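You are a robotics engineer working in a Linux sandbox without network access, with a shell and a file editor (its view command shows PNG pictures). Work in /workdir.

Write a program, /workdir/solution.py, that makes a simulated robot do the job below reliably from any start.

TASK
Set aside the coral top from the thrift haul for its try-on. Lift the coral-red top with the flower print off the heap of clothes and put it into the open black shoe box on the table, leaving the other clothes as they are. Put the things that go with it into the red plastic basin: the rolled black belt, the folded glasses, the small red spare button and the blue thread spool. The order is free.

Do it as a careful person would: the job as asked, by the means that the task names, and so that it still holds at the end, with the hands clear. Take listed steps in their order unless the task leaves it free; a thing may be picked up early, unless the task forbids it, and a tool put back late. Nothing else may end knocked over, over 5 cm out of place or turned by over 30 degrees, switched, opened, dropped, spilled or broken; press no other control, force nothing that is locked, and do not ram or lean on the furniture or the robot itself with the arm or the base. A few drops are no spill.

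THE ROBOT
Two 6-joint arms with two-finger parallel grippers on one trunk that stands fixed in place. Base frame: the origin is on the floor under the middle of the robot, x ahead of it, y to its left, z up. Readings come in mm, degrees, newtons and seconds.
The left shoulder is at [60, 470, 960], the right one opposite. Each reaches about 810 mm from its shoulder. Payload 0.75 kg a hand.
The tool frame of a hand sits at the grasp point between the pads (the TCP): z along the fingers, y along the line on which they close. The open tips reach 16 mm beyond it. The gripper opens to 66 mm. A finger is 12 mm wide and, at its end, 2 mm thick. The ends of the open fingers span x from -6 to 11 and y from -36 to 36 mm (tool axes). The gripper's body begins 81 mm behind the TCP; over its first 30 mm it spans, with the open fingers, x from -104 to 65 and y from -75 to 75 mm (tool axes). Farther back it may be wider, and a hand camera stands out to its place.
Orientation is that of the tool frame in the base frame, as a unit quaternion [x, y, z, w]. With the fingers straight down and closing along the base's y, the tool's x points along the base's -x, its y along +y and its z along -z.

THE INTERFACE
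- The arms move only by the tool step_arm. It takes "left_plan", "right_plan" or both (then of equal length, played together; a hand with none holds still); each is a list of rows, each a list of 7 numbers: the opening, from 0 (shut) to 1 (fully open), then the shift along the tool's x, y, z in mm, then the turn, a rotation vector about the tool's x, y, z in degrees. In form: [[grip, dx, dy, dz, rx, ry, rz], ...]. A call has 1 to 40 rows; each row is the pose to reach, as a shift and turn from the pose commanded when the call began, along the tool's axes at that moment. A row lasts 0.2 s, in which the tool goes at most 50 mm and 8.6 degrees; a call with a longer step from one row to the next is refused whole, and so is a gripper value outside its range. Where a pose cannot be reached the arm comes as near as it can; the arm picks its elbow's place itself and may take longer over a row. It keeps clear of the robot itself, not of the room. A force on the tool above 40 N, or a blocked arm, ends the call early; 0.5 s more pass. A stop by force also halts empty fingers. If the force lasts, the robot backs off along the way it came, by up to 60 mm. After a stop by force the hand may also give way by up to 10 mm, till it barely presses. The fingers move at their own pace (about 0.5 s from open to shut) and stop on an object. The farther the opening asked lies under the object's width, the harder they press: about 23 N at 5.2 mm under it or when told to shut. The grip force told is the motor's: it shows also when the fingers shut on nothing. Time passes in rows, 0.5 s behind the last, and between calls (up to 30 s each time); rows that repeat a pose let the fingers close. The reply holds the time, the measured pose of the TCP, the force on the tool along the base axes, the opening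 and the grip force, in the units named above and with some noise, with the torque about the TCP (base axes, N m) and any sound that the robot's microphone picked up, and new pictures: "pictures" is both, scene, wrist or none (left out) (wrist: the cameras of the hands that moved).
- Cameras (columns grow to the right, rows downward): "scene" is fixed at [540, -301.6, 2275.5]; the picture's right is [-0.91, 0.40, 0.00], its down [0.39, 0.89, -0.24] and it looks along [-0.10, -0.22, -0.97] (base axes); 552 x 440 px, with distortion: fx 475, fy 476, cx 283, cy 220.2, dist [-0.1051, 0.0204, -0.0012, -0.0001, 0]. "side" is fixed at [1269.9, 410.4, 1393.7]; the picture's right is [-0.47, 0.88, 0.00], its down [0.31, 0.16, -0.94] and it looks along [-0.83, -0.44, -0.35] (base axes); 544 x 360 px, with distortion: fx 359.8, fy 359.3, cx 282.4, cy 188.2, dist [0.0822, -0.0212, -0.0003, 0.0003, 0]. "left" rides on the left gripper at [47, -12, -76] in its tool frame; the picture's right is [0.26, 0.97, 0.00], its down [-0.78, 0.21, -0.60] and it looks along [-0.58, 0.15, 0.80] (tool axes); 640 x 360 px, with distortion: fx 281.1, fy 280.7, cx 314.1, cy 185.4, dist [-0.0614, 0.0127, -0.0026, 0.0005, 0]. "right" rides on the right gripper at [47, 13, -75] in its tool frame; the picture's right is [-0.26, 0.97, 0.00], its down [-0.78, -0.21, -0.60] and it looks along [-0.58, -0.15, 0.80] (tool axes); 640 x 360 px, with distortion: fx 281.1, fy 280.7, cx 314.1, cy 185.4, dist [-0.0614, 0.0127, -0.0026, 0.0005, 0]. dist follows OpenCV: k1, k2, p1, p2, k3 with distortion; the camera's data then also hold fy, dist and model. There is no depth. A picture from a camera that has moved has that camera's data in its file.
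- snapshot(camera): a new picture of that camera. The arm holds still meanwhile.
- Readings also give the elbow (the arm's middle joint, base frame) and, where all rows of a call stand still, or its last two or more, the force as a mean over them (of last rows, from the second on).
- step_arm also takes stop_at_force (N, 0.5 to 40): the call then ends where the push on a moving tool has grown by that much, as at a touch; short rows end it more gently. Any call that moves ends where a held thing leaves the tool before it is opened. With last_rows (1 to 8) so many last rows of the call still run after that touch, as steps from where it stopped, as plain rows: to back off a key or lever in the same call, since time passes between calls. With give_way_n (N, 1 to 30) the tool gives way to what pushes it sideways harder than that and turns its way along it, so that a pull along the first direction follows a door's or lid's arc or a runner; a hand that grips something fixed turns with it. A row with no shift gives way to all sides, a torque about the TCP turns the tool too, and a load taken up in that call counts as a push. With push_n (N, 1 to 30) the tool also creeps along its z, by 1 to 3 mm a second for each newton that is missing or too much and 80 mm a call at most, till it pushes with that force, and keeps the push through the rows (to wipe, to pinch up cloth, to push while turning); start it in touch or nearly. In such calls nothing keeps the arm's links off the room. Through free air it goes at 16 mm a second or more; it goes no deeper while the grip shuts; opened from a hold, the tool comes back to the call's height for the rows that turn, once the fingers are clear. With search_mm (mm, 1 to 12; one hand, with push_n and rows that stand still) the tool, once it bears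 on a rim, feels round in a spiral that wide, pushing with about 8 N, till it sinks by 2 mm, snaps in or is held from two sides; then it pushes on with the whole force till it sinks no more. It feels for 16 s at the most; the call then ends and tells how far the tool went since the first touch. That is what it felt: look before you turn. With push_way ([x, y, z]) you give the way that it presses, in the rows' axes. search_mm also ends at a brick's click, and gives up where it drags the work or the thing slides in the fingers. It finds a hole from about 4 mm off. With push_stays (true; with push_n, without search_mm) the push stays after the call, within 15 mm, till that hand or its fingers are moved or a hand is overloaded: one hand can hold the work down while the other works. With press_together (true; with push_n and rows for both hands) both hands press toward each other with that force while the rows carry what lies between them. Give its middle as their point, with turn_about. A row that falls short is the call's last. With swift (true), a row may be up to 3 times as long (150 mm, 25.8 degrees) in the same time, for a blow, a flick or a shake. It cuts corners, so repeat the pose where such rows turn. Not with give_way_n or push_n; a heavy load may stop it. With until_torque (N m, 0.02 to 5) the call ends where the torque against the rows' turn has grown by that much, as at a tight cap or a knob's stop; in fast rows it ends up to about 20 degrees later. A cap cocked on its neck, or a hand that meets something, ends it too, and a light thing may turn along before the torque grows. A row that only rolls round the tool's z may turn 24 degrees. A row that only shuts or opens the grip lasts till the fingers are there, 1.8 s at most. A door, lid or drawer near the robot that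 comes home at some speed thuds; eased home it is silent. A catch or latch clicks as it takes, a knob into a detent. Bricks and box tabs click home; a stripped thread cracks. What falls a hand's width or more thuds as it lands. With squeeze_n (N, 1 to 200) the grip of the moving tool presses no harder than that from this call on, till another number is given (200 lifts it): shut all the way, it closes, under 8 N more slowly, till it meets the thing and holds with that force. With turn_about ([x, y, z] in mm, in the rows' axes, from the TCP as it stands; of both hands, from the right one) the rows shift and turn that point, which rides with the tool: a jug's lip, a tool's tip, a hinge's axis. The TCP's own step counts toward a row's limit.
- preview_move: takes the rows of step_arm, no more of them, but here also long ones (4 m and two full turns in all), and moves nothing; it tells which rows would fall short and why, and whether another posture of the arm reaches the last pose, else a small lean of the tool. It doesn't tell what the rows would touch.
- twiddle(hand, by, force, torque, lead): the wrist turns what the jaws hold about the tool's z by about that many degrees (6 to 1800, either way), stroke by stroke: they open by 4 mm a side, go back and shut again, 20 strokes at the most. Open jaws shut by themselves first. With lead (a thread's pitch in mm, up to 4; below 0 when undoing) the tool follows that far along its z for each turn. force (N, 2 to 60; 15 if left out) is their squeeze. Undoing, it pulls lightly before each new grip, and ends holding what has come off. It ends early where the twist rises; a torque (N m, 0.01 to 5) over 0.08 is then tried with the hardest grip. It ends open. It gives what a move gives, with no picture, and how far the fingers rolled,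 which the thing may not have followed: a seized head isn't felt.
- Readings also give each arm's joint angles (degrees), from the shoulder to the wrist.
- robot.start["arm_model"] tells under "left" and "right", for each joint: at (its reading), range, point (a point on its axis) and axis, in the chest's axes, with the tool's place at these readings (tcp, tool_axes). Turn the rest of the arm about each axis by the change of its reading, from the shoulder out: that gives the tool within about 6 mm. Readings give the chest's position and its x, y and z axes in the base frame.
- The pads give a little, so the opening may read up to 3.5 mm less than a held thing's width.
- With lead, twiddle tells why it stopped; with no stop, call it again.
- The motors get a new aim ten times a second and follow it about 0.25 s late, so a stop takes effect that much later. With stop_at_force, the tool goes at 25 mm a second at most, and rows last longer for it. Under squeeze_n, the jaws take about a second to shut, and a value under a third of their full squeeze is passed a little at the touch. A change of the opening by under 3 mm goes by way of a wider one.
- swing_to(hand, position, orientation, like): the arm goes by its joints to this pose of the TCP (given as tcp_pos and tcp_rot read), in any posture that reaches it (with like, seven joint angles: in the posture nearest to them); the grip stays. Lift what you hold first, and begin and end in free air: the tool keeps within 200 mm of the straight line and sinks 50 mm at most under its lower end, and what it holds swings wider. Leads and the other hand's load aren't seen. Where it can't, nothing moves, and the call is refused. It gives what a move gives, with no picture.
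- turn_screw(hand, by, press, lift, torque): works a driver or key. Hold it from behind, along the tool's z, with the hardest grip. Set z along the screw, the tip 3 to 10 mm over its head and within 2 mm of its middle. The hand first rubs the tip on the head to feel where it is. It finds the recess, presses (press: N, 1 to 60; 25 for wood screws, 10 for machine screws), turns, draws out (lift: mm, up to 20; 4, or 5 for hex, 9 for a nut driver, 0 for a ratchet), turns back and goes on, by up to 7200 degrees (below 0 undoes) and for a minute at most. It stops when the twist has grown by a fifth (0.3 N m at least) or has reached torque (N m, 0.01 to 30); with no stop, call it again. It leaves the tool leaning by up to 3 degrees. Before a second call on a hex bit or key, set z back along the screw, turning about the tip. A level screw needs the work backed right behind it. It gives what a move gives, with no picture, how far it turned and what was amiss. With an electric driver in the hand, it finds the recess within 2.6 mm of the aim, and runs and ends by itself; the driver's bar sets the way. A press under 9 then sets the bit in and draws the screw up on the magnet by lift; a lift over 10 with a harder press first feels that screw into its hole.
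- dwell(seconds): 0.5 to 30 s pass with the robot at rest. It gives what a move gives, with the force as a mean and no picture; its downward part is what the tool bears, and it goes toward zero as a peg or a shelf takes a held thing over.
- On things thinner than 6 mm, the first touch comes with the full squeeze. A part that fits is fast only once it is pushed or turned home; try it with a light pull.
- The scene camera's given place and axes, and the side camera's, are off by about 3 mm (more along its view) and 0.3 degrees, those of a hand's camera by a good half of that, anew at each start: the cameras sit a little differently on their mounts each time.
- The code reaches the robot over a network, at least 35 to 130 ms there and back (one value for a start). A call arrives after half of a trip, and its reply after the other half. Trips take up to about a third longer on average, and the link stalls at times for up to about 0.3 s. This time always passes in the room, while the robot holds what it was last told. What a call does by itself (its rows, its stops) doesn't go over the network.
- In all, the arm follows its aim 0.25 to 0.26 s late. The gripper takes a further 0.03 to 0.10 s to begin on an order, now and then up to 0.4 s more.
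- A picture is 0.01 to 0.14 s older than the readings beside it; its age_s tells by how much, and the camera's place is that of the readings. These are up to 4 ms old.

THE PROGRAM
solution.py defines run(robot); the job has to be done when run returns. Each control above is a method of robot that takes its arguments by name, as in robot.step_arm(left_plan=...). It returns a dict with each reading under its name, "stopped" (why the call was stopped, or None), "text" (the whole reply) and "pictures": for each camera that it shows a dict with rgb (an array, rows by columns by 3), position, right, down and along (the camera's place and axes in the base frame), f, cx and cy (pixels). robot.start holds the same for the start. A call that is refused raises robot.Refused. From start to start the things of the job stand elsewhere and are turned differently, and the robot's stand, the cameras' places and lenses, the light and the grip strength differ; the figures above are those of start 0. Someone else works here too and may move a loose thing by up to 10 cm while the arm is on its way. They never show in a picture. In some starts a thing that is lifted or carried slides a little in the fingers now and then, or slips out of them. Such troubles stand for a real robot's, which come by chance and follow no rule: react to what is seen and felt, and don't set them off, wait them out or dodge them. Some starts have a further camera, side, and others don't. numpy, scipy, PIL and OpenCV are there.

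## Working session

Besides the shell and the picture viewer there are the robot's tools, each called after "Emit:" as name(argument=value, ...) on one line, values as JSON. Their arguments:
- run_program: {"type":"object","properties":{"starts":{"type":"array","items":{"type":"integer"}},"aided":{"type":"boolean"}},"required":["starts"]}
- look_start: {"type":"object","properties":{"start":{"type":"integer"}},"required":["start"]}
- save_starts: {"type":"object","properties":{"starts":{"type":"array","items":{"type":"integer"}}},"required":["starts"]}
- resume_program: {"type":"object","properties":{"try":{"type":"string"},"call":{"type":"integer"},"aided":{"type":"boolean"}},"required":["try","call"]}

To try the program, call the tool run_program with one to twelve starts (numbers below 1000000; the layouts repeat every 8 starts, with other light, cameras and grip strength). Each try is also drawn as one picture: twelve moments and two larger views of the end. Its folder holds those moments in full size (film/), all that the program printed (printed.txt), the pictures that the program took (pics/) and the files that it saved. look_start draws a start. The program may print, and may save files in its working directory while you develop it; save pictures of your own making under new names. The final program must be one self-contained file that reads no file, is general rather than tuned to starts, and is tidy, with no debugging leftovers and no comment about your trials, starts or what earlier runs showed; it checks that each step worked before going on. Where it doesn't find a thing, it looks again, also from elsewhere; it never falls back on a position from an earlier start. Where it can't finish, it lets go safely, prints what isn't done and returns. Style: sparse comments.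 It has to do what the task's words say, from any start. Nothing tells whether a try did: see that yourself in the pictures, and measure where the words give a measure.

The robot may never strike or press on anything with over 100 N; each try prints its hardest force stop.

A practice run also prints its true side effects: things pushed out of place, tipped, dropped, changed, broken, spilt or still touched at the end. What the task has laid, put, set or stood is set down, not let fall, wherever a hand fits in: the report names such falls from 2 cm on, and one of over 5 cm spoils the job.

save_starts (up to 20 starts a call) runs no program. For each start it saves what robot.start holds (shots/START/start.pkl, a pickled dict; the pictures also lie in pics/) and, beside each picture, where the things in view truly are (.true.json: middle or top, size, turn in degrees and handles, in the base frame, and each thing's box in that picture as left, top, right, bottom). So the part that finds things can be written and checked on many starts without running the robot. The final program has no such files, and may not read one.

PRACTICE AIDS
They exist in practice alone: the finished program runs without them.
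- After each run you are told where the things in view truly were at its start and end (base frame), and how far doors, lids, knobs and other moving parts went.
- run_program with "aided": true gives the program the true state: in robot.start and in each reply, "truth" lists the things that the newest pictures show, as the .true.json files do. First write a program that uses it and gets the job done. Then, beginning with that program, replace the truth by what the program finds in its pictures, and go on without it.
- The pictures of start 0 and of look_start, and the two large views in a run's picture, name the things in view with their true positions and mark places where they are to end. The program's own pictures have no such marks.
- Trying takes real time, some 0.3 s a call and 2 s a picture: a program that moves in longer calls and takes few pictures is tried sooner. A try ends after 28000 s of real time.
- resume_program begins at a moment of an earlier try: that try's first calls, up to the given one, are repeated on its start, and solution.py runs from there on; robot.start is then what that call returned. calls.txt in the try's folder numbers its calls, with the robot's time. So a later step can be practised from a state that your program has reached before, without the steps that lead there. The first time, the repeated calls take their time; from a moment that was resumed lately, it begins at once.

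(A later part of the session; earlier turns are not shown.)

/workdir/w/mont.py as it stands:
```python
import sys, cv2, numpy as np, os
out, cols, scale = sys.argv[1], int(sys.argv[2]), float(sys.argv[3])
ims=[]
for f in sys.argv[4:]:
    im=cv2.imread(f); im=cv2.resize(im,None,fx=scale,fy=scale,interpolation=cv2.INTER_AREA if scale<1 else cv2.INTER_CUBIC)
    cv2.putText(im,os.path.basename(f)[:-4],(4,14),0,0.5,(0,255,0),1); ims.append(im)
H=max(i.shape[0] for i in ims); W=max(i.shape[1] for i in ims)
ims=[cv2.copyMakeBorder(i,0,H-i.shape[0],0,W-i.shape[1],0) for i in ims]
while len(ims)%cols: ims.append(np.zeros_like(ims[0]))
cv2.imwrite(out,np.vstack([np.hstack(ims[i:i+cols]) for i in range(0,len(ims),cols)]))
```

```bash
cd /workdir && cat src/c_arm.py && cat src/d_plan.py
```

```text
# ---------------------------------------------------------------- the arm

class Arm:
    """One arm. Its methods take true poses; the readings are corrected by what calibrate() found."""

    def __init__(self, robot, side):
        self.robot, self.side, self.reply = robot, side, robot.start
        model = robot.start['arm_model'][side]
        joints = np.array([*np.array(model['point'])[[1, 3, 5]], model['tcp']], float)
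        self.shoulder = joints[0] + robot.start['chest position']
        self.upper, self.fore, self.hand = length(np.diff(joints, axis=0))
        self.error = np.zeros(6)
        self.datum = self.from_polar([0, 480, TABLE + 60, 0, 0, 0])
        self.aim = self.reading()
        self.aim_known = True
        self.opening = FULL_GAP
        self.tone = None

    def reading(self, reply=None):
        reply = reply or self.reply
        return np.array(reply[self.side + '_tcp_pos'], float), Rot.from_quat(reply[self.side + '_tcp_rot']).as_matrix()

    @property
    def gap(self):
        return self.reply[self.side + '_finger_gap']

    def links(self, p, R):
        """From shoulder to wrist, the upper arm's slope, the forearm's direction and the axis of the wrist's bend."""
        d = p - self.hand * R[..., 2] - self.shoulder
        far = length(d)
        slope = np.arcsin(d[..., 2] / far) + np.arccos(np.clip((self.upper ** 2 + far ** 2 - self.fore ** 2) / (2 * self.upper * far), -1, 1))
        fore = d - self.upper * (heading(bearing(d)) * np.cos(slope)[..., None] + UP * np.sin(slope)[..., None])
        fore /= length(fore)[..., None]
        hinge = np.cross(fore, R[..., 2])
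        return d, np.degrees(slope), fore, hinge / length(hinge)[..., None]

    def bent(self, p, R, offsets):
        """A pose after the joints from the shoulder outward have turned on by offsets."""
        d, _, fore, hinge = self.links(p, R)
        wrist, across = self.shoulder + d, heading(bearing(d) + 90)
        joints = (self.shoulder, across), (wrist - self.fore * fore, across), (wrist, fore), (wrist, hinge), (wrist, R[..., 2])
        for (point, axis), angle in reversed(list(zip(joints, offsets))):
            spin = Rot.from_rotvec(axis * angle, degrees=True)
            p, R = point + spin.apply(p - point), spin.as_matrix() @ R
        return p, R

    def as_true(self, p, R, error=None):
        error = self.error if error is None else error
        p, R = self.bent(p, R, error[:5])
        return p - (self.bent(*self.datum, error[:5])[0] - self.datum[0]) + error[5] * UP, R

    def as_read(self, p, R):
        read_p, read_R = p, R
        for _ in range(3):
            true_p, true_R = self.as_true(read_p, read_R)
            read_p, read_R = read_p + p - true_p, R @ np.swapaxes(true_R, -1, -2) @ read_R
        return read_p, read_R

    def pose(self):
        return self.as_true(*self.reading())

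    def slack(self, p, R):
        """How far poses lie inside the arm's limits, in mm or degrees."""
        p, R = self.as_read(p, R)
        d, slope, fore, hinge = self.links(p, R)
        pairs = (fore, R[..., 2]), (hinge, R[..., 1]), (hinge, heading(bearing(d) + 90))
        bend, roll, twist = (np.degrees(np.arccos(np.clip((a * b).sum(-1), -1, 1))) for a, b in pairs)
        return np.min([self.upper + self.fore - 10 - length(d), length(d) - 190, slope - 11, 105 - slope,
                       bend - 16, 120 - bend, 160 - roll, 80 - twist], axis=0)

    def view(self, reply=None, load=None):
        reply = reply or self.reply
        view, (p, R) = View(reply['pictures'][self.side]), self.reading(reply)
        gap = reply[self.side + '_finger_gap']
        roots = np.mgrid[-30:25:12j, gap / 2:gap / 2 + 50:12j, -74:-45:4j].reshape(3, -1).T
        for sign in (1, -1):
            view.hide(p + finger_points(gap, sign, 40) @ R.T, 7)
            view.hide(p + roots * [1, sign, 1] @ R.T, 7)
        if load is not None:
            view.hide(p + load @ R.T, 12)
        true_p, true_R = self.as_true(p, R)
        view.eye, view.axes, view.tone = true_p + (view.eye - p) @ R @ true_R.T, view.axes @ R @ true_R.T, self.tone
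        return view

    def look(self, load=None):
        self.reply = self.robot.snapshot(camera=self.side)
        return self.view(load=load)

    def hide_from(self, view, reply):
        p, R = self.reading(reply)
        joints = self.shoulder, np.array(reply[self.side + '_elbow']), p - self.hand * R[:, 2]
        ball = np.vstack([ring(55, 0, 8), 55 * UP, -55 * UP])
        for a, b in zip(joints, joints[1:]):
            view.hide(np.vstack([a + ball, b + ball]), 2)
        view.hide(p + hand_points(FULL_GAP) @ R.T, 3)

    def play(self, poses, pace=45.0, **options):
        """Leads the commanded pose through poses, at pace mm a row."""
        steps, last = [], self.aim
        for p, R in poses:
            spin = Rot.from_matrix(last[1].T @ R).as_rotvec(degrees=True)
            n = int(max(length(p - last[0]) / pace, length(spin) / 8)) + 1
            steps += [(last[0] + (p - last[0]) * k / n, last[1] @ Rot.from_rotvec(spin * k / n, degrees=True).as_matrix()) for k in range(1, n + 1)]
            last = p, R
        for first in range(0, len(steps), 40):
            chunk, (p0, R0) = steps[first:first + 40], self.aim
            rows = [[float(x) for x in (self.opening / FULL_GAP, *R0.T @ (p - p0), *Rot.from_matrix(R0.T @ R).as_rotvec(degrees=True))] for p, R in chunk]
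            self.reply = self.robot.step_arm(**{self.side + '_plan': rows}, **options)
            self.aim = chunk[-1]
            if self.reply['stopped']:
                self.aim, self.aim_known = self.reading(), False
                raise Trouble(f"the arm stopped ({self.reply['stopped']})")

    def grip(self, opening, **options):
        self.opening = float(np.clip(opening, 1.3, FULL_GAP))
        self.play([self.aim], **options)

    def shift(self, by, pace=45.0):
        self.play([(self.aim[0] + by, self.aim[1])], pace)

    def nudge(self, p, R, pace=15.0):
        """Moves the commanded pose by what the hand is short of a pose."""
        (p, R), (now_p, now_R) = self.as_read(p, R), self.reading()
        self.play([(self.aim[0] + p - now_p, R @ now_R.T @ self.aim[1])], pace)

    def settle(self, p, R, within=1.5, pace=15.0, tries=4):
        for _ in range(tries):
            if length(self.pose()[0] - p) < within:
                break
            self.nudge(p, R, pace)

    def polar(self, p, R):
        """A pose as bearing, radius and height about the shoulder, then tilt and spin as seen along that bearing."""
        d = p - self.shoulder
        local = turn('z', -bearing(d)) @ R
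        axis = np.cross(-UP, local[:, 2])
        tilt = axis / max(length(axis), 1e-9) * np.degrees(np.arccos(np.clip(-local[2, 2], -1, 1)))
        flat = Rot.from_rotvec(-tilt, degrees=True).apply(-local[:, 0])
        return np.array([bearing(d), np.hypot(d[0], d[1]), p[2], tilt[0], tilt[1], bearing(flat)])

    def from_polar(self, q):
        R = turn('z', q[0]) @ Rot.from_rotvec([q[3], q[4], 0], degrees=True).as_matrix() @ hand_frame(q[5])
        return at_height(self.shoulder + q[1] * heading(q[0]), q[2]), R

    def within_reach(self, q):
        """The pose for polar coordinates, drawn in toward the shoulder if the arm is too short for it."""
        p, R = self.from_polar(q)
        while length(self.links(p, R)[0]) > self.upper + self.fore - 6 and apart(p, self.shoulder) > 200:
            p = p - heading(q[0])
        return p, R

    def leg(self, a, b, pace=45.0):
        d = abs(b - a)
        n = int(np.ceil(1.05 * max(np.hypot(np.radians(d[0]) * max(a[1], b[1]), np.hypot(d[1], d[2])) / pace, (d[0] + length(d[3:])) / 8)))
        return [self.within_reach(q) for q in np.linspace(a, b, n + 1)[1:]]

    def travel(self, p, R, over=0.0, pace=45.0, **options):
        """Goes up to the height over, round the shoulder, and down to a pose."""
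        if not self.aim_known:
            self.regain_aim()
        start, end = self.polar(*self.aim), self.polar(*self.as_read(p, R))
        corners = [start, start.copy(), end.copy(), end]
        for q in corners[1:3]:
            q[2] = max(q[2], over)
        poses = []
        for a, b in zip(corners, corners[1:]):
            leg = self.leg(a, b, pace)
            poses += leg + leg[-1:]
        self.play(poses or [self.aim], pace, **options)

    def regain_aim(self):
        """After a stop: rises into free air, where a swing sets the commanded pose anew."""
        p = self.pose()[0]
        self.shift(UP * np.clip(TABLE + 230 - p[2], 0, 130), 20)
        p, R = self.within_reach(self.polar(*self.reading()) + [0, -8, 15, 0, 0, 0])
        self.reply = self.robot.swing_to(hand=self.side, position=p.tolist(), orientation=Rot.from_matrix(R).as_quat().tolist(),
                                         like=list(self.reply[self.side + '_joint angles']))
        self.aim, self.aim_known = (p, R), True

    def calibrate(self, replies):
        """Finds the joints' offsets and the table's height at which the table's grain agrees between pictures."""
        self.tone = np.median([self.view(reply).table_tone() for reply in replies], 0)
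        p, R = (np.array(part) for part in zip(*map(self.reading, replies)))
        raw = [View(reply['pictures'][self.side]) for reply in replies]
        mounts, sights = np.einsum('nj,njk->nk', [v.eye for v in raw] - p, R), [v.axes for v in raw] @ R
        centre = at_height((p - 80 * R[..., 0]).mean(0), TABLE)

        def misfit(error, first, second, rays, others):
            true_p, true_R = self.as_true(p, R, error)
            eyes, axes = true_p + np.einsum('njk,nk->nj', true_R, mounts), sights @ np.swapaxes(true_R, 1, 2)
            d = np.einsum('nj,njk->nk', rays, axes[first])
            q = np.einsum('njk,nk->nj', axes[second], eyes[first] + d * (TABLE - eyes[first, 2:]) / d[:, 2:] - eyes[second])
            return np.r_[raw[0].lens[0, 0] * (q[:, :2] / q[:, 2:] - others[:, :2] / others[:, 2:]).ravel(), np.tile(error * PRIOR, 100)]

        for span in (20, 10, 4):
            views = [self.view(reply) for reply in replies]
            grains = [grain(view, centre) for view in views]
            ties = [(i, j, views[i].axes @ (centre + here - views[i].eye), views[j].axes @ (centre + there - views[j].eye))
                    for i, j in np.ndindex(len(views), len(views)) if i != j for here, there in tie_points(grains[i], grains[j], span)]
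            if len(ties) < 20:
                return 0
            ties = [np.array(column) for column in zip(*ties)]
            self.error = least_squares(misfit, self.error, loss='soft_l1', f_scale=span / 12, args=ties).x
        return int((abs(misfit(self.error, *ties)[:2 * len(ties[0])]) < 0.6).sum()) // 2


PRIOR = np.array([0.6, 0.6, 0.02, 0.02, 0.02, 0.04])
GRAIN_STEP, GRAIN_CELLS = 1.5, 260


def grain(view, centre):
    """The fine pattern of the bare table, and where it is seen."""
    colours, seen = view.plan(centre, GRAIN_CELLS, GRAIN_STEP)
    smooth = cv2.GaussianBlur(colours, (0, 0), 1)
    bare = (smooth.max(-1) - smooth.min(-1) < 0.25) & (smooth.mean(-1) > -0.6) & (smooth.mean(-1) < 0.3)
    bare = cv2.erode(bare * seen, disc(3))
    shade = smooth.mean(-1)
    return (shade - cv2.GaussianBlur(shade * bare, (0, 0), 5) / (cv2.GaussianBlur(bare, (0, 0), 5) + 1e-4)) * bare, bare


def tie_points(first, second, span, half=16):
    (a, a_seen), (b, b_seen) = first, second
    cells = range(half + span, len(a) - half - span, 22)
    for i in cells:
        for j in cells:
            patch = np.s_[i - half:i + half, j - half:j + half]
            if a_seen[i, j] and b_seen[i, j] and a_seen[patch].mean() > 0.85 and b_seen[patch].mean() > 0.7:
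                fit = cv2.matchTemplate(b[i - half - span:i + half + span, j - half - span:j + half + span], a[patch], cv2.TM_CCOEFF_NORMED)
                row, col = np.unravel_index(fit.argmax(), fit.shape)
                if fit[row, col] > 0.6 and 0 < row < 2 * span and 0 < col < 2 * span:
                    here = np.array([j - GRAIN_CELLS, i - GRAIN_CELLS, 0])
                    yield GRAIN_STEP * here, GRAIN_STEP * (here + [summit(fit[row], col) - span, summit(fit[:, col], row) - span, 0])


# ---------------------------------------------------------------- planning

class Ground:
    """A map of how high things stand on the table."""
    STEP, CELLS = 2.0, 480

    def __init__(self, centre):
        self.origin = centre[:2] - self.STEP * self.CELLS
        self.maps = {0: np.full((2 * self.CELLS,) * 2, TABLE, np.float32)}

    def mask(self, points):
        cells = np.round(16 * (points[:, :2] - self.origin) / self.STEP).astype(np.int32)
        return cv2.fillConvexPoly(np.zeros(self.maps[0].shape, np.uint8), cv2.convexHull(cells), 1, shift=4) > 0

    def add(self, points, hole=None):
        mask = self.mask(points) if hole is None else self.mask(points) & ~self.mask(hole)
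        self.maps[0][mask] = np.maximum(self.maps[0][mask], points[:, 2].max())

    def add_thing(self, name, thing):
        for line in thing.tail:
            self.add(thing.points(line + 2 * UP))
        hole = thing.points(ring(BELT_HOLE + 1, 0)) if name == 'belt' and thing.shape.pose == 'flat' else None
        self.add(thing.points(replace(thing, tail=()).body()), hole)

    def add_basin(self, place):
        x, y = (self.origin[i] + self.STEP * np.arange(2 * self.CELLS) - place[i] for i in (0, 1))
        r = np.hypot(x, y[:, None])
        inside = r < BASIN_RIM + 2
        self.maps[0][inside] = np.interp(r[inside], [BASIN_FLOOR, BASIN_RIM - 2], [BASIN_FLOOR_Z, BASIN_RIM_Z])

    def rise(self, points, margin):
        """How far each set of points must go up to clear everything by margin sideways."""
        if margin not in self.maps:
            self.maps[margin] = cv2.dilate(self.maps[0], disc(margin / self.STEP))
        cells = np.clip(np.round((points[..., :2] - self.origin) / self.STEP), 0, 2 * self.CELLS - 1).astype(int)
        return (self.maps[margin][cells[..., 1], cells[..., 0]] - points[..., 2]).max(-1)


@dataclass
class Grips:
    """Poses of the hand in a thing's own axes, and what speaks against each."""
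    p: np.ndarray
    R: np.ndarray
    cost: np.ndarray
    width: float

    def __getitem__(self, i):
        return Grips(self.p[i], self.R[i], self.cost[i], self.width)

    def on(self, place, yaw):
        spin = turn('z', yaw)
        return place + (spin @ self.p[..., None])[..., 0], spin @ self.R

    @property
    def opening(self):
        return min(self.width + 18, FULL_GAP)


def grips_for(name, thing):
    pose, around, sides = thing.shape.pose, np.arange(0, 360, 15), [0]
    if name == 'button':
        spots, width = [([0, 0, 0], yaw) for yaw in around], 20
    elif name == 'spool' and pose == 'flat':
        spots, width = [([0, 0, 33], yaw) for yaw in around], 28
    elif name == 'spool':
        spots, width, sides = [([0, 0, 14], yaw) for yaw in (0, 180)], 28, [0, -12, 12, -24, 24]
    elif name == 'belt' and pose == 'flat':
        spots, width = [(30.5 * heading(a) + 26 * UP, a + flip) for a in around[3:-2] for flip in (90, -90)], 20
    elif name == 'belt':
        spots, width, sides = [([0, 0, 70], yaw) for yaw in (90, -90)], 38, [0, -10, 10]
    else:
        waist = thing.body()[abs(thing.body()[:, 0]) < 10]
        front, back = waist[waist[:, 1].argmin()], waist[waist[:, 1].argmax()]
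        middle = [0, (front[1] + back[1]) / 2, np.clip(min(front[2], back[2]) + 6, 12, 24)]
        spots, width, sides = [(middle, yaw) for yaw in (0, 180)], back[1] - front[1] + 4, [0, -6, 6, -12, 12, -18, 18, -26, 26]
    rows = [(*point, yaw, lean, side) for point, yaw in spots for lean in range(-25, 51, 5) for side in sides]
    *point, yaw, lean, side = np.array(rows, float).T
    R = hand_frame(yaw, lean, side)
    pad = np.tile([2.5, 0, TIP - 10], (len(R), 1))
    if name == 'button':
        pad[:, 0], pad[:, 2] = 2.5 + np.clip(0.3 * lean, -4.5, 4.5), TIP
    grips = Grips(np.transpose(point) - np.einsum('njk,nk->nj', R, pad), R, 0.15 * abs(lean) + 0.3 * abs(side), width)
    lowest = carried(grips.p, R, hand_points(grips.opening))[..., 2].min(-1)
    grips.p[:, 2] += -lowest if name == 'button' else np.maximum(3 - lowest, 0)
    return grips


def strain(arm, p, R, climb):
    """What speaks against poses that are entered from climb above: infinite where the arm can't take them."""
    slack = np.minimum(arm.slack(p, R), arm.slack(p + climb * UP, R))
    return np.where(slack > 0, 0.4 * np.maximum(12 - slack, 0), np.inf)


def pick_costs(arm, ground, thing, grips):
    p, R = grips.on(thing.place, thing.yaw)
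    hand = carried(p, R, hand_points(grips.opening))
    touches = sum(weight * (ground.rise(hand, margin) > 0.5) for margin, weight in ((2, 1000), (6, 12), (10, 6), (18, 3)))
    return grips.cost + strain(arm, p, R, 70) + touches + 1.5 * (1 + (R[..., 0] * heading(bearing(p - arm.shoulder))).sum(-1))


def spots_in_basin(name, thing, basin, contents, outward):
    """Places and turns for a thing in the basin. The belt goes to one side, the spool into its hole, the rest beside it."""
    turns, belt = np.arange(0, 360, 10), contents.get('belt')
    if name == 'button':
        rows = [(*36 * heading(outward + 90)[:2], yaw, 0) for yaw in turns]
    elif name == 'belt' and thing.shape.pose == 'flat':
        hand = np.sign(thing.tail[0][0, 1])
        rows = [(*-26 * heading(outward + a)[:2], outward + a + 62 * s, 0.1 * abs(abs(wrap(a)) - 90) + 2 * (s == hand)) for a in turns for s in (1, -1)]
    elif name == 'spool' and thing.shape.pose == 'flat' and belt and belt.shape.pose == 'flat':
        rows = [(*(belt.place - basin)[:2], yaw, 0) for yaw in turns]
    else:
        rows = [(x, y, yaw, 0) for x in range(-48, 49, 4) for y in range(-48, 49, 4) for yaw in turns if np.hypot(x, y) < 50]
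    rows = np.array(rows, float)
    return at_height(basin, BASIN_FLOOR_Z) + rows[:, :3] * [1, 1, 0], rows[:, 2], rows[:, 3]


def best_release(arm, ground, thing, grips, spots):
    """The grip and the spot that go best together: their cost, the grip's index, and the thing as it is let go."""
    places, yaws, costs = spots
    rests = np.maximum(ground.rise(carried(places, turn('z', yaws), thing.body()), 2), 0)
    order = np.argsort(rests + costs)
    keep = np.concatenate([order[yaws[order] == yaw][:12] for yaw in np.unique(yaws)])
    g, s = (a.ravel() for a in np.meshgrid(np.arange(len(grips.p)), keep))
    p, R = grips[g].on(places[s], yaws[s])
    total = grips.cost[g] + costs[s] + strain(arm, p, R, 75)
    few = np.argsort(total + rests[s])[:2500]
    g, s, p, R, total = g[few], s[few], p[few], R[few], total[few]
    hand = carried(p, R, hand_points(grips.width + 6))
    rise = np.maximum(rests[s], ground.rise(hand, 2))
    total = total + rise + np.maximum(rise - rests[s] - 14, 0) + 0.15 * np.maximum(ground.rise(hand, 8) - rise, 0)
    i = total.argmin()
    return total[i], g[i], replace(thing, place=places[s[i]] + rise[i] * UP, yaw=yaws[s[i]])
```

```bash
cd /workdir && cat src/e_job.py && cat src/dbg.py
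```

```text
# ---------------------------------------------------------------- the job

SMALL = ('button', 'belt', 'spool', 'glasses')
SQUEEZE = {'button': 200, 'belt': 200, 'spool': 200, 'glasses': 12}
SAG = 32.0


class Job:
    def __init__(self, robot):
        self.robot = robot
        self.arms = [Arm(robot, side) for side in ('left', 'right')]
        self.scene_shift = np.zeros(3)
        self.basin = self.box = self.top = None
        self.fruit = []
        self.lying, self.contents = {}, {}
        self.load = None

    # -- finding things

    def scene(self):
        reply = self.robot.snapshot(camera='scene')
        view = View(reply['pictures']['scene'])
        for arm in self.arms:
            arm.hide_from(view, reply)
        view.tone, view.eye = view.table_tone(), view.eye + self.scene_shift
        return view

    def read_scene(self):
        view, middle = self.scene(), np.array([500.0, 0, 0])
        self.basin = self.basin or search([view], 'basin', middle, 1300, step=1.5)
        top = find_top(view, middle, 1400, self.basin)
        self.top = self.top if top is None else top
        if self.basin:
            self.box = search([view], 'box', self.basin.place, 800, step=1.5) or self.box
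            self.fruit = find_fruit(self.scene(), self.basin.place, self.top)
        return view

    def get_bearings(self):
        """Finds basin, box and top from above, with the arms swung aside if they hide one, and chooses the arm."""
        for swing in (0, 50, -30):
            for arm in self.arms if swing else ():
                arm.travel(*arm.from_polar([swing * np.sign(arm.shoulder[1]), 300, 1100, 0, 0, 0]))
            self.read_scene()
            if self.basin and self.box and self.top is not None:
                break
        if not self.basin:
            raise Trouble('the basin is nowhere to be seen')
        self.arm = min(self.arms, key=lambda arm: apart(arm.shoulder, self.basin.place))
        self.outward = bearing(self.basin.place - self.arm.shoulder)
        heap = self.top.mean(0) if self.top is not None else self.arm.shoulder * [1, 0, 1]
        self.way = np.sign(wrap(self.outward - bearing(heap - self.arm.shoulder)))

    def sweep(self, stations):
        replies = []
        for angle, radius, height, lean, spin in stations:
            self.arm.travel(*self.arm.from_polar([self.outward + self.way * angle, radius, TABLE + height, 0, -lean, self.way * spin]), pictures='wrist')
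            replies.append(self.arm.reply)
        return replies

    def survey(self):
        """Looks over the free table, which also tells how the arm's readings are off."""
        replies = self.sweep([(0, 330, 270, 0, 0), (15, 330, 270, 0, 0), (30, 330, 270, 0, 0), (45, 330, 270, 0, 0)])
        scene = self.read_scene()
        replies += self.sweep([(38, 440, 210, -15, 25), (30, 400, 200, 20, 0), (25, 540, 200, 12, -20), (15, 470, 210, -15, -25), (0, 480, 240, 0, 0)])
        ties = self.arm.calibrate(replies)
        dbg('cal', ties, self.arm.error)
        views = [self.arm.view(reply) for reply in replies]
        seen, near = locate([scene], 'basin', self.basin.place, 20, 1.5), locate(views, 'basin', self.basin.place, 30)
        dbg('basin', seen.place, seen.score, near.place, near.score, near.seen)
        if near.score > GOOD['basin'][0]:
            self.scene_shift, self.basin = near.place - seen.place, near
            if self.box:
                self.box = replace(self.box, place=self.box.place + self.scene_shift)
        for name in SMALL:
            self.lying[name] = self.spot(views, name)

    def in_the_open(self, place):
        taken = [apart(place, self.basin.place) < BASIN_FLOOR + 8] + [apart(place, cells).min() < 45 for cells in self.fruit]
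        if self.top is not None:
            taken.append(apart(place, self.top.mean(0)) < 280)
        if self.box:
            taken.append((abs((place - self.box.place) @ turn('z', self.box.yaw))[:2] < BOX_CORNERS[0, :2]).all())
        return not any(taken) and 180 < apart(place, self.arm.shoulder) < 800

    def spot(self, views, name):
        centre = self.arm.shoulder + 450 * heading(self.outward + 25 * self.way)
        thing = search(views, name, centre, 520, self.in_the_open)
        dbg('spot', name, thing and (thing.place, thing.yaw, thing.shape.pose, thing.score, thing.seen))
        return thing

    def hunt(self, name):
        """Looks for a thing over the whole table within reach, and last from above."""
        for stations in ([(a, 330, 270, 0, 0) for a in (0, 15, 30, 45)],
                         [(a, 480, 250, 0, 0) for a in (60, 45, 30, 15, 0, -15)],
                         [(a, 260, 230, -15, 0) for a in (-15, 10, 35, 60, 80)]):
            self.move(*self.arm.from_polar([self.outward + self.way * stations[0][0], stations[0][1], TABLE + stations[0][2], 0, 0, 0]))
            thing = self.spot([self.arm.view(reply) for reply in self.sweep(stations)], name)
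            if thing:
                return thing
        return self.spot([self.scene()], name)

    def views_of(self, place, height, backs):
        """Pictures of a place from an upright hand, from so far back toward the shoulder."""
        views = []
        for back, aside in backs:
            radius = np.clip(apart(place, self.arm.shoulder) - back, 220, 555)
            p, R = self.arm.from_polar([bearing(place - self.arm.shoulder) + np.degrees(aside / radius), radius, TABLE + height, 0, 0, 0])
            self.move(p + UP * max(self.ground().rise(carried(p, R, self.outline()), 18) + SAG, 0), R, pictures='wrist')
            views.append(self.arm.view(load=self.load))
        return views

    def inspect(self, name):
        """A close look at a thing, wherever it has got to."""
        thing = self.lying.get(name)
        for _ in range(4):
            thing = thing or self.hunt(name)
            if not thing:
                break
            views = self.views_of(thing.place, 145, [(85, 20), (25, -20)])
            for other, known in self.lying.items():
                if known and other != name:
                    self.lying[other] = self.follow(views, other, known)
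            fit = locate(views, name, thing.place, 125)
            dbg('inspect', name, fit.place, fit.yaw, fit.shape.pose, fit.score, fit.seen)
            if fit.score < GOOD[name][0] or fit.seen < 0.5 or not self.in_the_open(fit.place):
                thing = None
            elif apart(fit.place, thing.place) > 25:
                thing = fit
            else:
                self.lying[name] = with_buckle(views, fit) if name == 'belt' else fit
                return self.lying[name], views
        self.lying[name] = None
        raise Trouble(f'the {name} is nowhere to be seen')

    def follow(self, views, name, known):
        """Where a thing that lies in the way is now, as far as the views tell."""
        still = slide(views, known.shape, known.place, 10, [known.yaw], 1.0)
        if still.seen < 0.8 or still.score > GOOD[name][0] * 0.8:
            return known
        fit = locate(views, name, known.place, 110)
        return fit if fit.score > GOOD[name][0] and self.in_the_open(fit.place) else known

    def follow_basin(self):
        """Tells whether the basin has been moved, and if so finds it anew."""
        views = [self.scene(), self.arm.look(self.load)]
        still = slide(views, self.basin.shape, self.basin.place, 5, [0], 1.0)
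        dbg('basin still', still.place - self.basin.place, still.score, still.seen)
        if still.score > GOOD['basin'][0] and apart(still.place, self.basin.place) < 5:
            return False
        fit = locate(views, 'basin', self.basin.place, 130, 1.5)
        near = fit.place if fit.score > GOOD['basin'][0] else self.basin.place
        fit = locate(self.views_of(near, 230, [(190, 60), (190, -60)]) + [self.scene()], 'basin', near, 130)
        dbg('basin anew', fit.place - self.basin.place, fit.score, fit.seen)
        if fit.score < GOOD['basin'][0]:
            raise Trouble('the basin is no longer to be seen')
        shift = fit.place - self.basin.place
        if length(shift) > 4:
            self.contents = {name: replace(thing, place=thing.place + shift) for name, thing in self.contents.items()}
            self.basin = fit
        return True

    # -- moving among things

    def ground(self, without=None):
        ground = Ground(self.arm.shoulder)
        ground.add_basin(self.basin.place)
        if self.box:
            ground.add(self.box.points(BOX_CORNERS + 4 * np.sign(BOX_CORNERS) + (BOX_RIM_Z - TABLE + 2) * UP))
        if self.top is not None:
            ground.add(at_height(self.top.mean(0), 0) + ring(230, TABLE + 125))
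        for cells in self.fruit:
            ground.add(cells + 60 * UP)
            ground.add(at_height(cells.mean(0), 0) + ring(152, TABLE + 122))
        for name, thing in [*self.lying.items(), *self.contents.items()]:
            if thing and name != without:
                ground.add_thing(name, thing)
        return ground

    def outline(self):
        points = hand_points(self.arm.opening if self.load is None else self.arm.gap)
        return points if self.load is None else np.vstack([points, self.load])

    def move(self, p, R, drop=0.0, pace=45.0, **options):
        """Travels to a pose no higher than it takes to clear everything, and comes down on it by at least drop."""
        arm = self.arm
        if not arm.aim_known:
            arm.regain_aim()
        start, end = arm.polar(*arm.pose()), arm.polar(p, R)
        start[2] = end[2] = TABLE + 140
        level = [np.array(part) for part in zip(arm.from_polar(start), *arm.leg(start, end, 15))]
        over = start[2] + self.ground().rise(carried(*level, self.outline()), 18).max() + SAG + 6
        arm.travel(p, R, max(over, p[2] + drop), pace, **options)

    def lower(self, p, R, step=16.0):
        """Goes straight down to a pose in short steps. Returns how far above it the hand was held up."""
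        arm = self.arm
        height = arm.pose()[0][2] - p[2]
        for left in np.linspace(height, 0, int(max(height, 0) / step) + 2)[1:]:
            arm.nudge(p + left * UP, R, 8)
            if arm.pose()[0][2] - p[2] - left > 6:
                return arm.pose()[0][2] - p[2]
        arm.settle(p, R, 2, 8, 1)
        return 0.0

    def lift(self, height):
        """Goes straight up until the hand has risen by height."""
        arm = self.arm
        p, R = arm.pose()
        for part in (0.25, 0.5, 1):
            arm.nudge(*arm.within_reach(arm.polar(p + part * height * UP, R)), 12)

    # -- the small things

    def choose(self, name, thing):
        ground, grips = self.ground(without=name), grips_for(name, thing)
        grips.cost = pick_costs(self.arm, ground, thing, grips)
        order = np.argsort(grips.cost)
        order = order[grips.cost[order] < 1000]
        if not len(order):
            raise Trouble(f'the hand has no way to the {name}')
        leans = grips.R[order, 2, 0].round(2)
        grips = grips[np.concatenate([order[leans == lean][:1 if name == 'button' else 24] for lean in np.unique(leans)])]
        cost, i, release = best_release(self.arm, ground, thing, grips, spots_in_basin(name, thing, self.basin.place, self.contents, self.outward))
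        dbg('choose', name, 'pick', grips.cost[i], self.arm.polar(*grips[i].on(thing.place, thing.yaw)), 'total', cost, 'release', release.place - self.basin.place, self.arm.polar(*grips[i].on(release.place, release.yaw)))
        if not np.isfinite(cost):
            raise Trouble(f'the arm cannot bring the {name} to the basin')
        return grips[[i]]

    def pick(self, name):
        arm = self.arm
        thing, views = self.inspect(name)
        grip = self.choose(name, thing)
        p, R = grip[0].on(thing.place, thing.yaw)
        hover = thing.body()[:, 2].max() + TABLE + TIP + 22 - p[2]
        arm.opening = grip.opening
        self.move(p + hover * UP, R, drop=40)
        arm.settle(p + hover * UP, R)
        last = arm.look()
        check = slide([last], thing.shape, thing.place, 24, [thing.yaw], 1.0)
        dbg('check', check.place - thing.place, check.score, check.seen)
        if check.seen > 0.3 and (check.score < 0.5 * GOOD[name][0] or apart(check.place, thing.place) > 12):
            raise Trouble(f'the {name} has moved')
        thing = replace(thing, place=slide(views + [last], thing.shape, thing.place, 6, [thing.yaw], 1.0).place)
        p, R = grip[0].on(thing.place, thing.yaw)
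        if name == 'button':
            if self.lower(p + 8 * UP, R) or self.touch_table(p, R):
                raise Trouble('the fingers met something beside the button')
        elif self.lower(p, R) > 8:
            raise Trouble(f'the fingers came down on the {name}')
        dbg('at grip', arm.pose()[0] - p)
        held_p, held_R = arm.pose()
        arm.grip(0, squeeze_n=SQUEEZE[name])
        self.check_hold(name, grip)
        self.lying[name], self.load = None, (thing.points(thing.body()) - p) @ R
        grip.p[0, 2] += 0 if name == 'button' else held_p[2] - p[2]
        self.lift(45)
        self.check_hold(name, grip)
        return thing, grip

    def touch_table(self, p, R):
        """Lowers the fingertips until the table holds them up. Tells whether something else did so sooner."""
        arm = self.arm
        for _ in range(5):
            before = arm.pose()[0]
            arm.nudge(at_height(p, before[2] - 5), R, 5)
            if before[2] - arm.pose()[0][2] < 2:
                break
        dbg('touch', arm.pose()[0] - p)
        return arm.pose()[0][2] > p[2] + 7

    def check_hold(self, name, grip):
        if not grip.width - 10 < self.arm.gap < grip.width + 10:
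            raise Trouble(f'the {name} is not in the fingers')

    def set_down(self, name, thing, grip):
        arm = self.arm
        for attempt in range(3):
            _, _, release = best_release(arm, self.ground(), thing, grip, spots_in_basin(name, thing, self.basin.place, self.contents, self.outward))
            p, R = grip[0].on(release.place, release.yaw)
            above = p + (BASIN_RIM_Z + SAG + 8 - release.place[2]) * UP
            self.move(above, R, pace=30)
            self.check_hold(name, grip)
            if attempt == 2 or not self.follow_basin():
                break
        mouth = p + max(BASIN_FLOOR_Z + 58 - release.place[2], 10) * UP
        arm.travel(mouth, R, pace=15)
        arm.settle(mouth, R)
        self.check_hold(name, grip)
        short = self.lower(p, R, 12)
        dbg('release', arm.pose()[0] - p, short, release.place)
        if short:
            arm.shift(6 * UP)
        arm.grip(arm.gap + 9)
        self.load = None
        self.contents[name] = replace(release, place=at_height(release.place + arm.pose()[0] - p, BASIN_FLOOR_Z + short))
        self.lift(70)

    def recover(self):
        """Lets go of what is low over the table, and rises."""
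        arm = self.arm
        if self.load is None or arm.gap < 6:
            self.load = None
            if arm.opening < arm.gap + 3:
                arm.grip(arm.gap + 12)
        if not arm.aim_known:
            arm.regain_aim()
        self.lift(max(TABLE + 130 - arm.pose()[0][2], 10))

    def stow(self, name):
        for _ in range(6):
            try:
                self.arm.opening = FULL_GAP
                self.set_down(name, *self.pick(name))
                return
            except Trouble as trouble:
                print(f'{name}: {trouble}')
                dbg(f'{name}: {trouble}')
                self.recover()


def with_buckle(views, belt):
    if belt.shape.pose != 'flat':
        return belt
    fits = [slide(views, shape, belt.place, 3, np.arange(0, 360, 3), 1.0) for shape in SHAPES['buckle']]
    dbg('buckle', [(f.yaw, f.score, f.seen) for f in fits])
    best = max(fits, key=lambda fit: fit.score * fit.seen * (1.3 if fit.shape.pose == 'flat' else 1))
    return replace(belt, yaw=best.yaw, tail=best.shape.wires)


def find_top(view, centre, span, basin):
    """The corners of the largest coral patch that is not the basin."""
    patches = [cells for cells in blobs(view, coral, at_height(centre, TABLE + 100), span, 3.0, 24)
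               if len(cells) * 9 > 15000 and not (basin and apart(cells.mean(0), basin.place) < BASIN_RIM)]
    if patches:
        corners = cv2.boxPoints(cv2.minAreaRect(max(patches, key=len)[:, :2].astype(np.float32)))
        return np.c_[corners, np.full(4, TABLE + 100)]


def find_fruit(view, basin, top):
    """Heaps of brightly coloured things near the basin, which stand higher than it."""
    view.hide(basin + ring(BASIN_RIM + 4, 76), 1)
    patches = blobs(view, fruit, at_height(basin, TABLE + 140), 480, 3.0, 24)
    return [cells for cells in patches if len(cells) * 9 > 5000 and (top is None or apart(cells.mean(0), top.mean(0)) > 300)]


def run(robot):
    job = Job(robot)
    job.get_bearings()
    job.survey()
    for name in SMALL:
        job.stow(name)
    job.arm.opening = FULL_GAP
    job.views_of(job.basin.place, 200, [(60, 0)])

# ---- dev harness
import pickle as _pk, time as _tm, traceback as _tb
np.set_printoptions(suppress=True, precision=1, linewidth=200)
_OUT = open('out.txt', 'w')
_LOG = []
def dbg(*a):
    print(*a, file=_OUT, flush=True)
class _Proxy:
    def __init__(s, robot):
        s._r = robot; s.start = robot.start; s.Refused = robot.Refused; s.n = 0
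        _LOG.append(('start', {}, dict(robot.start)))
    def __getattr__(s, name):
        f = getattr(s._r, name)
        def call(**kw):
            t0 = _tm.time(); r = f(**kw); s.n += 1
            _LOG.append((name, kw, dict(r)))
            side = 'left' if 'left_plan' in kw or kw.get('hand') == 'left' or kw.get('camera') == 'left' else 'right'
            rows = kw.get(side + '_plan', [])
            if name != 'snapshot':
                a = ARMS.get(side); e = ''
                if a is not None and rows:
                    aim = a.aim[0] + a.aim[1] @ np.array(rows[-1][1:4]); e = np.array(r[side + '_tcp_pos']) - aim
                dbg(f"  #{s.n} {name[:5]} n={len(rows)} t={r['t']:.0f} real={_tm.time()-t0:.0f} p={np.array(r[side+'_tcp_pos'])} lag={e} F={np.array(r[side+'_wrist_force']).round()} gap={r[side+'_finger_gap']} gf={r[side+'_grasp_force']}", ('STOP ' + str(r['stopped'])) if r['stopped'] else '', ('TEXT ' + r['text'][-300:]) if any(w in r['text'] for w in ('thud', 'short', 'click', 'sound')) else '')
            else:
                dbg(f"  #{s.n} snap {kw['camera']}")
            return r
        return call
ARMS = {}
_arm_init = Arm.__init__
def _init(self, robot, side):
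    _arm_init(self, robot, side); ARMS[side] = self
Arm.__init__ = _init
_run = run
def run(robot):
    try:
        _run(_Proxy(robot))
    except Exception:
        dbg(_tb.format_exc()); print(_tb.format_exc()[-600:])
    _pk.dump(_LOG, open('log.pkl', 'wb'))
    _pk.dump({k: (a.error, a.tone) for k, a in ARMS.items()}, open('cal.pkl', 'wb'))
```

```bash
cd /workdir && cat w/t_scene.py && cat w/t_fruit.py && cat w/util.py && python3 w/mont.py w/m_a.png 2 1.5 start0/pics/000_scene.png shots/1/pics/*scene.png shots/3/pics/*scene.png shots/28/pics/*scene.png; ls shots/1 shots/1/pics; cat shots/1/pics/*scene.true.json | head -c 5000
```

```text
import sys,time; sys.path.insert(0,'/workdir/w')
from util import load, truth
exec(open('/workdir/src/a_geo.py').read()+open('/workdir/src/b_see.py').read())
np.set_printoptions(suppress=True,precision=1)
def scene(r):
    v=View(r['pictures']['scene'])
    for side,s in(('left',1),('right',-1)):
        p=np.array(r[side+'_tcp_pos']); R=Rot.from_quat(r[side+'_tcp_rot']).as_matrix()
        J=[np.array([60,470*s,960.]),np.array(r[side+'_elbow']),p-200*R[:,2]]
        ball=np.vstack([ring(55,0,8),[[0,0,55],[0,0,-55]]])
        for a,b in zip(J,J[1:]): v.hide(np.vstack([a+ball,b+ball]),2)
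        v.hide(p+hand_points(66)@R.T,4)
    v.tone=v.table_tone(); return v
if __name__=='__main__':
  ims=[]
  for s in range(int(sys.argv[1]),int(sys.argv[2])):
    r=load(s); T=truth(s); v=scene(r); t0=time.time()
    b=search([v],'basin',[500,0],1300,step=1.5)
    x=search([v],'box',b.place,700,step=1.5)
    o=f'{s} tone {v.tone} basin {(b.place-T["red plastic basin"]["centre"])[:2]} {b.score:.2f} '
    if x: o+=f'box {(x.place-T["shoe box"]["centre"])[:2]} {wrap(2*(x.yaw-T["shoe box"]["yaw"]))/2:.1f} {x.score:.2f} {x.seen:.2f}'
    print(o,f'{time.time()-t0:.1f}s')
    c,seen=v.plan(at_height(b.place,860),230,3)
    ims.append(np.stack([red(c,3),cardboard(c,3),fruit(c,3)],-1)[...,::-1]*seen[...,None]*255)
  while len(ims)%4: ims.append(ims[0]*0)
  cv2.imwrite('/workdir/w/a.png',np.vstack([np.hstack(ims[i:i+4]) for i in range(0,min(len(ims),12),4)]))
import sys,time; sys.path.insert(0,'/workdir/w')
from util import load, truth
exec(''.join(open('/workdir/src/'+f).read() for f in('a_geo.py','b_see.py','c_arm.py','d_plan.py','e_job.py')))
np.set_printoptions(suppress=True,precision=0,linewidth=200)
class Rb:
    def snapshot(s,camera): return s.start
ims=[]; o=[]
for s in range(40):
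    rb=Rb(); rb.start=load(s); T=truth(s); j=Job(rb); j.read_scene(); Q=turn('z',T['red plastic basin']['yaw']+90)
    o.append(f"{s}:"+''.join(f"{((c.mean(0)-j.basin.place)@Q)[:2]}{len(c)*9//1000}" for c in j.fruit)+f" b{apart(j.box.place,T['shoe box']['centre']):.0f} t{apart(j.top.mean(0),T['coral print fleece top']['centre']):.0f}")
    if s<6:
        v=j.scene(); im=v.rgb[...,::-1].astype(np.uint8).copy()
        for c in j.fruit:
            cv2.polylines(im,[v.pixels(at_height(c.mean(0),0)+ring(152,882)).round().astype(np.int32)],True,(0,255,0),1)
            cv2.polylines(im,[cv2.convexHull(v.pixels(c).round().astype(np.int32))],True,(255,0,0),1)
        cv2.polylines(im,[v.pixels(j.top).round().astype(np.int32)],True,(255,255,0),1)
        cv2.polylines(im,[v.pixels(j.box.points(BOX_CORNERS+120*UP)).round().astype(np.int32)],True,(255,0,255),1)
        ims.append(im)
print(' | '.join(o))
cv2.imwrite('/workdir/w/a.png',np.vstack([np.hstack(ims[:3]),np.hstack(ims[3:])]))
import pickle, json, glob, numpy as np, cv2
def load(s): return pickle.load(open(f'/workdir/shots/{s}/start.pkl','rb'))
def truth(s):
    T={}
    for f in sorted(glob.glob(f'/workdir/shots/{s}/pics/*.true.json')):
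        for t in json.load(open(f))['things']: T.setdefault(t['name'],t)
    return T
def project(p,P):
    P=np.asarray(P,float); d=P-p['position']
    x=d@p['right']/(d@p['along']); y=d@p['down']/(d@p['along'])
    k1,k2,p1,p2,k3=p['dist']; r2=x*x+y*y; k=1+k1*r2+k2*r2*r2+k3*r2**3
    xd=x*k+2*p1*x*y+p2*(r2+2*x*x); yd=y*k+p1*(r2+2*y*y)+2*p2*x*y
    return np.stack([p['f']*xd+p['cx'],p['fy']*yd+p['cy']],-1)
def ortho(p,z,x0,x1,y0,y1,res):
    xs=np.arange(x1,x0,-res); ys=np.arange(y1,y0,-res)
    X,Y=np.meshgrid(xs,ys,indexing='ij')
    uv=project(p,np.stack([X,Y,np.full_like(X,z,dtype=float)],-1)).astype(np.float32)
    return cv2.remap(p['rgb'],uv[...,0],uv[...,1],cv2.INTER_CUBIC)
shots/1:
pics
start.pkl

shots/1/pics:
000_left.json
000_left.png
000_left.true.json
000_right.json
000_right.png
000_right.true.json
000_scene.json
000_scene.png
000_scene.true.json
000_side.json
000_side.png
000_side.true.json
{"time_s": 0.0, "things": [{"name": "rolled belt", "centre": [451.0, 739.0, 779.0], "size": [124.0, 86.0, 38.0], "yaw": 119.0, "tilt": 1, "foot_top_z": [759.0, 798.0], "box": [420, 240, 456, 267]}, {"name": "red plastic basin", "centre": [630.0, 480.0, 798.0], "size": [184.0, 179.0, 76.0], "yaw": -90.0, "tilt": 0, "foot_top_z": [760.0, 836.0], "box": [333, 256, 391, 314]}, {"name": "folded glasses", "centre": [400.0, 560.0, 781.0], "size": [138.0, 50.0, 41.0], "yaw": 0.0, "tilt": 0, "foot_top_z": [760.0, 801.0], "box": [381, 209, 397, 246]}, {"name": "button", "centre": [433.0, 640.0, 762.0], "size": [22.0, 21.0, 4.0], "yaw": 0.0, "tilt": 0, "foot_top_z": [760.0, 764.0], "box": [406, 240, 413, 246]}, {"name": "thread spool", "centre": [685.0, 719.0, 781.0], "size": [28.0, 28.0, 43.0], "yaw": -166.0, "tilt": 0, "foot_top_z": [760.0, 803.0], "box": [421, 312, 434, 323]},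 {"name": "coral print fleece top", "centre": [494.0, -132.0, 850.0], "corners": [[623.0, -205.0, 838.0], [608.0, -8.0, 830.0], [374.0, -37.0, 840.0], [402.0, -232.0, 851.0]], "top_z": 880.0, "own_corners": [[592.0, 3.0, 842.0], [608.0, -8.0, 830.0], [591.0, -66.0, 851.0], [577.0, -58.0, 853.0]], "lies_open": 0.33, "neck": [580.0, -212.0, 816.0], "box": [157, 178, 226, 249]}, {"name": "shoe box", "centre": [441.0, 332.0, 820.0], "size": [311.0, 191.0, 116.0], "yaw": -91.0, "tilt": 1, "foot_top_z": [760.0, 880.0], "box": [275, 181, 378, 260]}, {"name": "white sleeveless blouse", "centre": [466.0, -179.0, 778.0], "corners": [[679.0, -315.0, 761.0], [645.0, 10.0, 761.0], [288.0, -25.0, 745.0], [288.0, -341.0, 726.0]], "top_z": 807.0, "own_corners": [[645.0, 10.0, 761.0], [286.0, -31.0, 719.0], [313.0, -44.0, 784.0], [596.0, -19.0, 771.0]], "lies_open": 0.56, "neck": [453.0, -56.0, 789.0], "box": [127, 158, 237, 264]}, {"name": "navy vest top", "centre": [456.0, -160.0, 772.0], "corners": [[691.0, -79.0, 767.0], [316.0, 45.0, 769.0], [275.0, -248.0, 707.0], [604.0, -331.0, 735.0]], "top_z": 798.0, "own_corners": [[274.0, -237.0, 684.0], [593.0, -330.0, 709.0], [557.0, -329.0, 762.0], [283.0, -231.0, 746.0]], "lies_open": 0.58, "neck": [422.0, -262.0, 770.0], "box": [172, 164, 252, 273]}, {"name": "taupe knitted tank", "centre": [514.0, -127.0, 804.0], "corners": [[604.0, -264.0, 776.0], [600.0, -28.0, 793.0], [408.0, 1.0, 820.0], [411.0, -269.0, 794.0]], "top_z": 840.0, "own_corners": [[403.0, -258.0, 780.0], [411.0, -269.0, 794.0], [460.0, -238.0, 804.0], [448.0, -227.0, 807.0]], "lies_open": 0.34, "neck": [590.0, -209.0, 823.0], "box": [147, 186, 212, 249]}, {"name": "denim shorts", "centre": [484.0, -105.0, 822.0], "corners": [[596.0, 20.0, 801.0], [432.0, 26.0, 805.0], [334.0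, -226.0, 791.0], [569.0, -234.0, 802.0]], "top_z": 853.0, "own_corners": [[339.0, -230.0, 790.0], [334.0, -226.0, 791.0], [432.0, 26.0, 805.0], [434.0, 26.0, 799.0]], "lies_open": 0.51, "neck": [596.0, 20.0, 801.0], "box": [157, 170, 194, 226]}, {"name": "yellow halter top", "centre": [386.0, -74.0, 792.0], "corners": [[557.0, 29.0, 844.0], [280.0, -37.0, 727.0], [275.0, -85.0, 727.0], [537.0, -214.0, 821.0]], "top_z": 857.0, "own_corners": [[279.0, -43.0, 631.0], [275.0, -84.0, 631.0], [537.0, -214.0, 821.0], [557.0, 29.0, 844.0]], "lies_open": 0.99, "box": [194, 168, 241, 235]}]}
```

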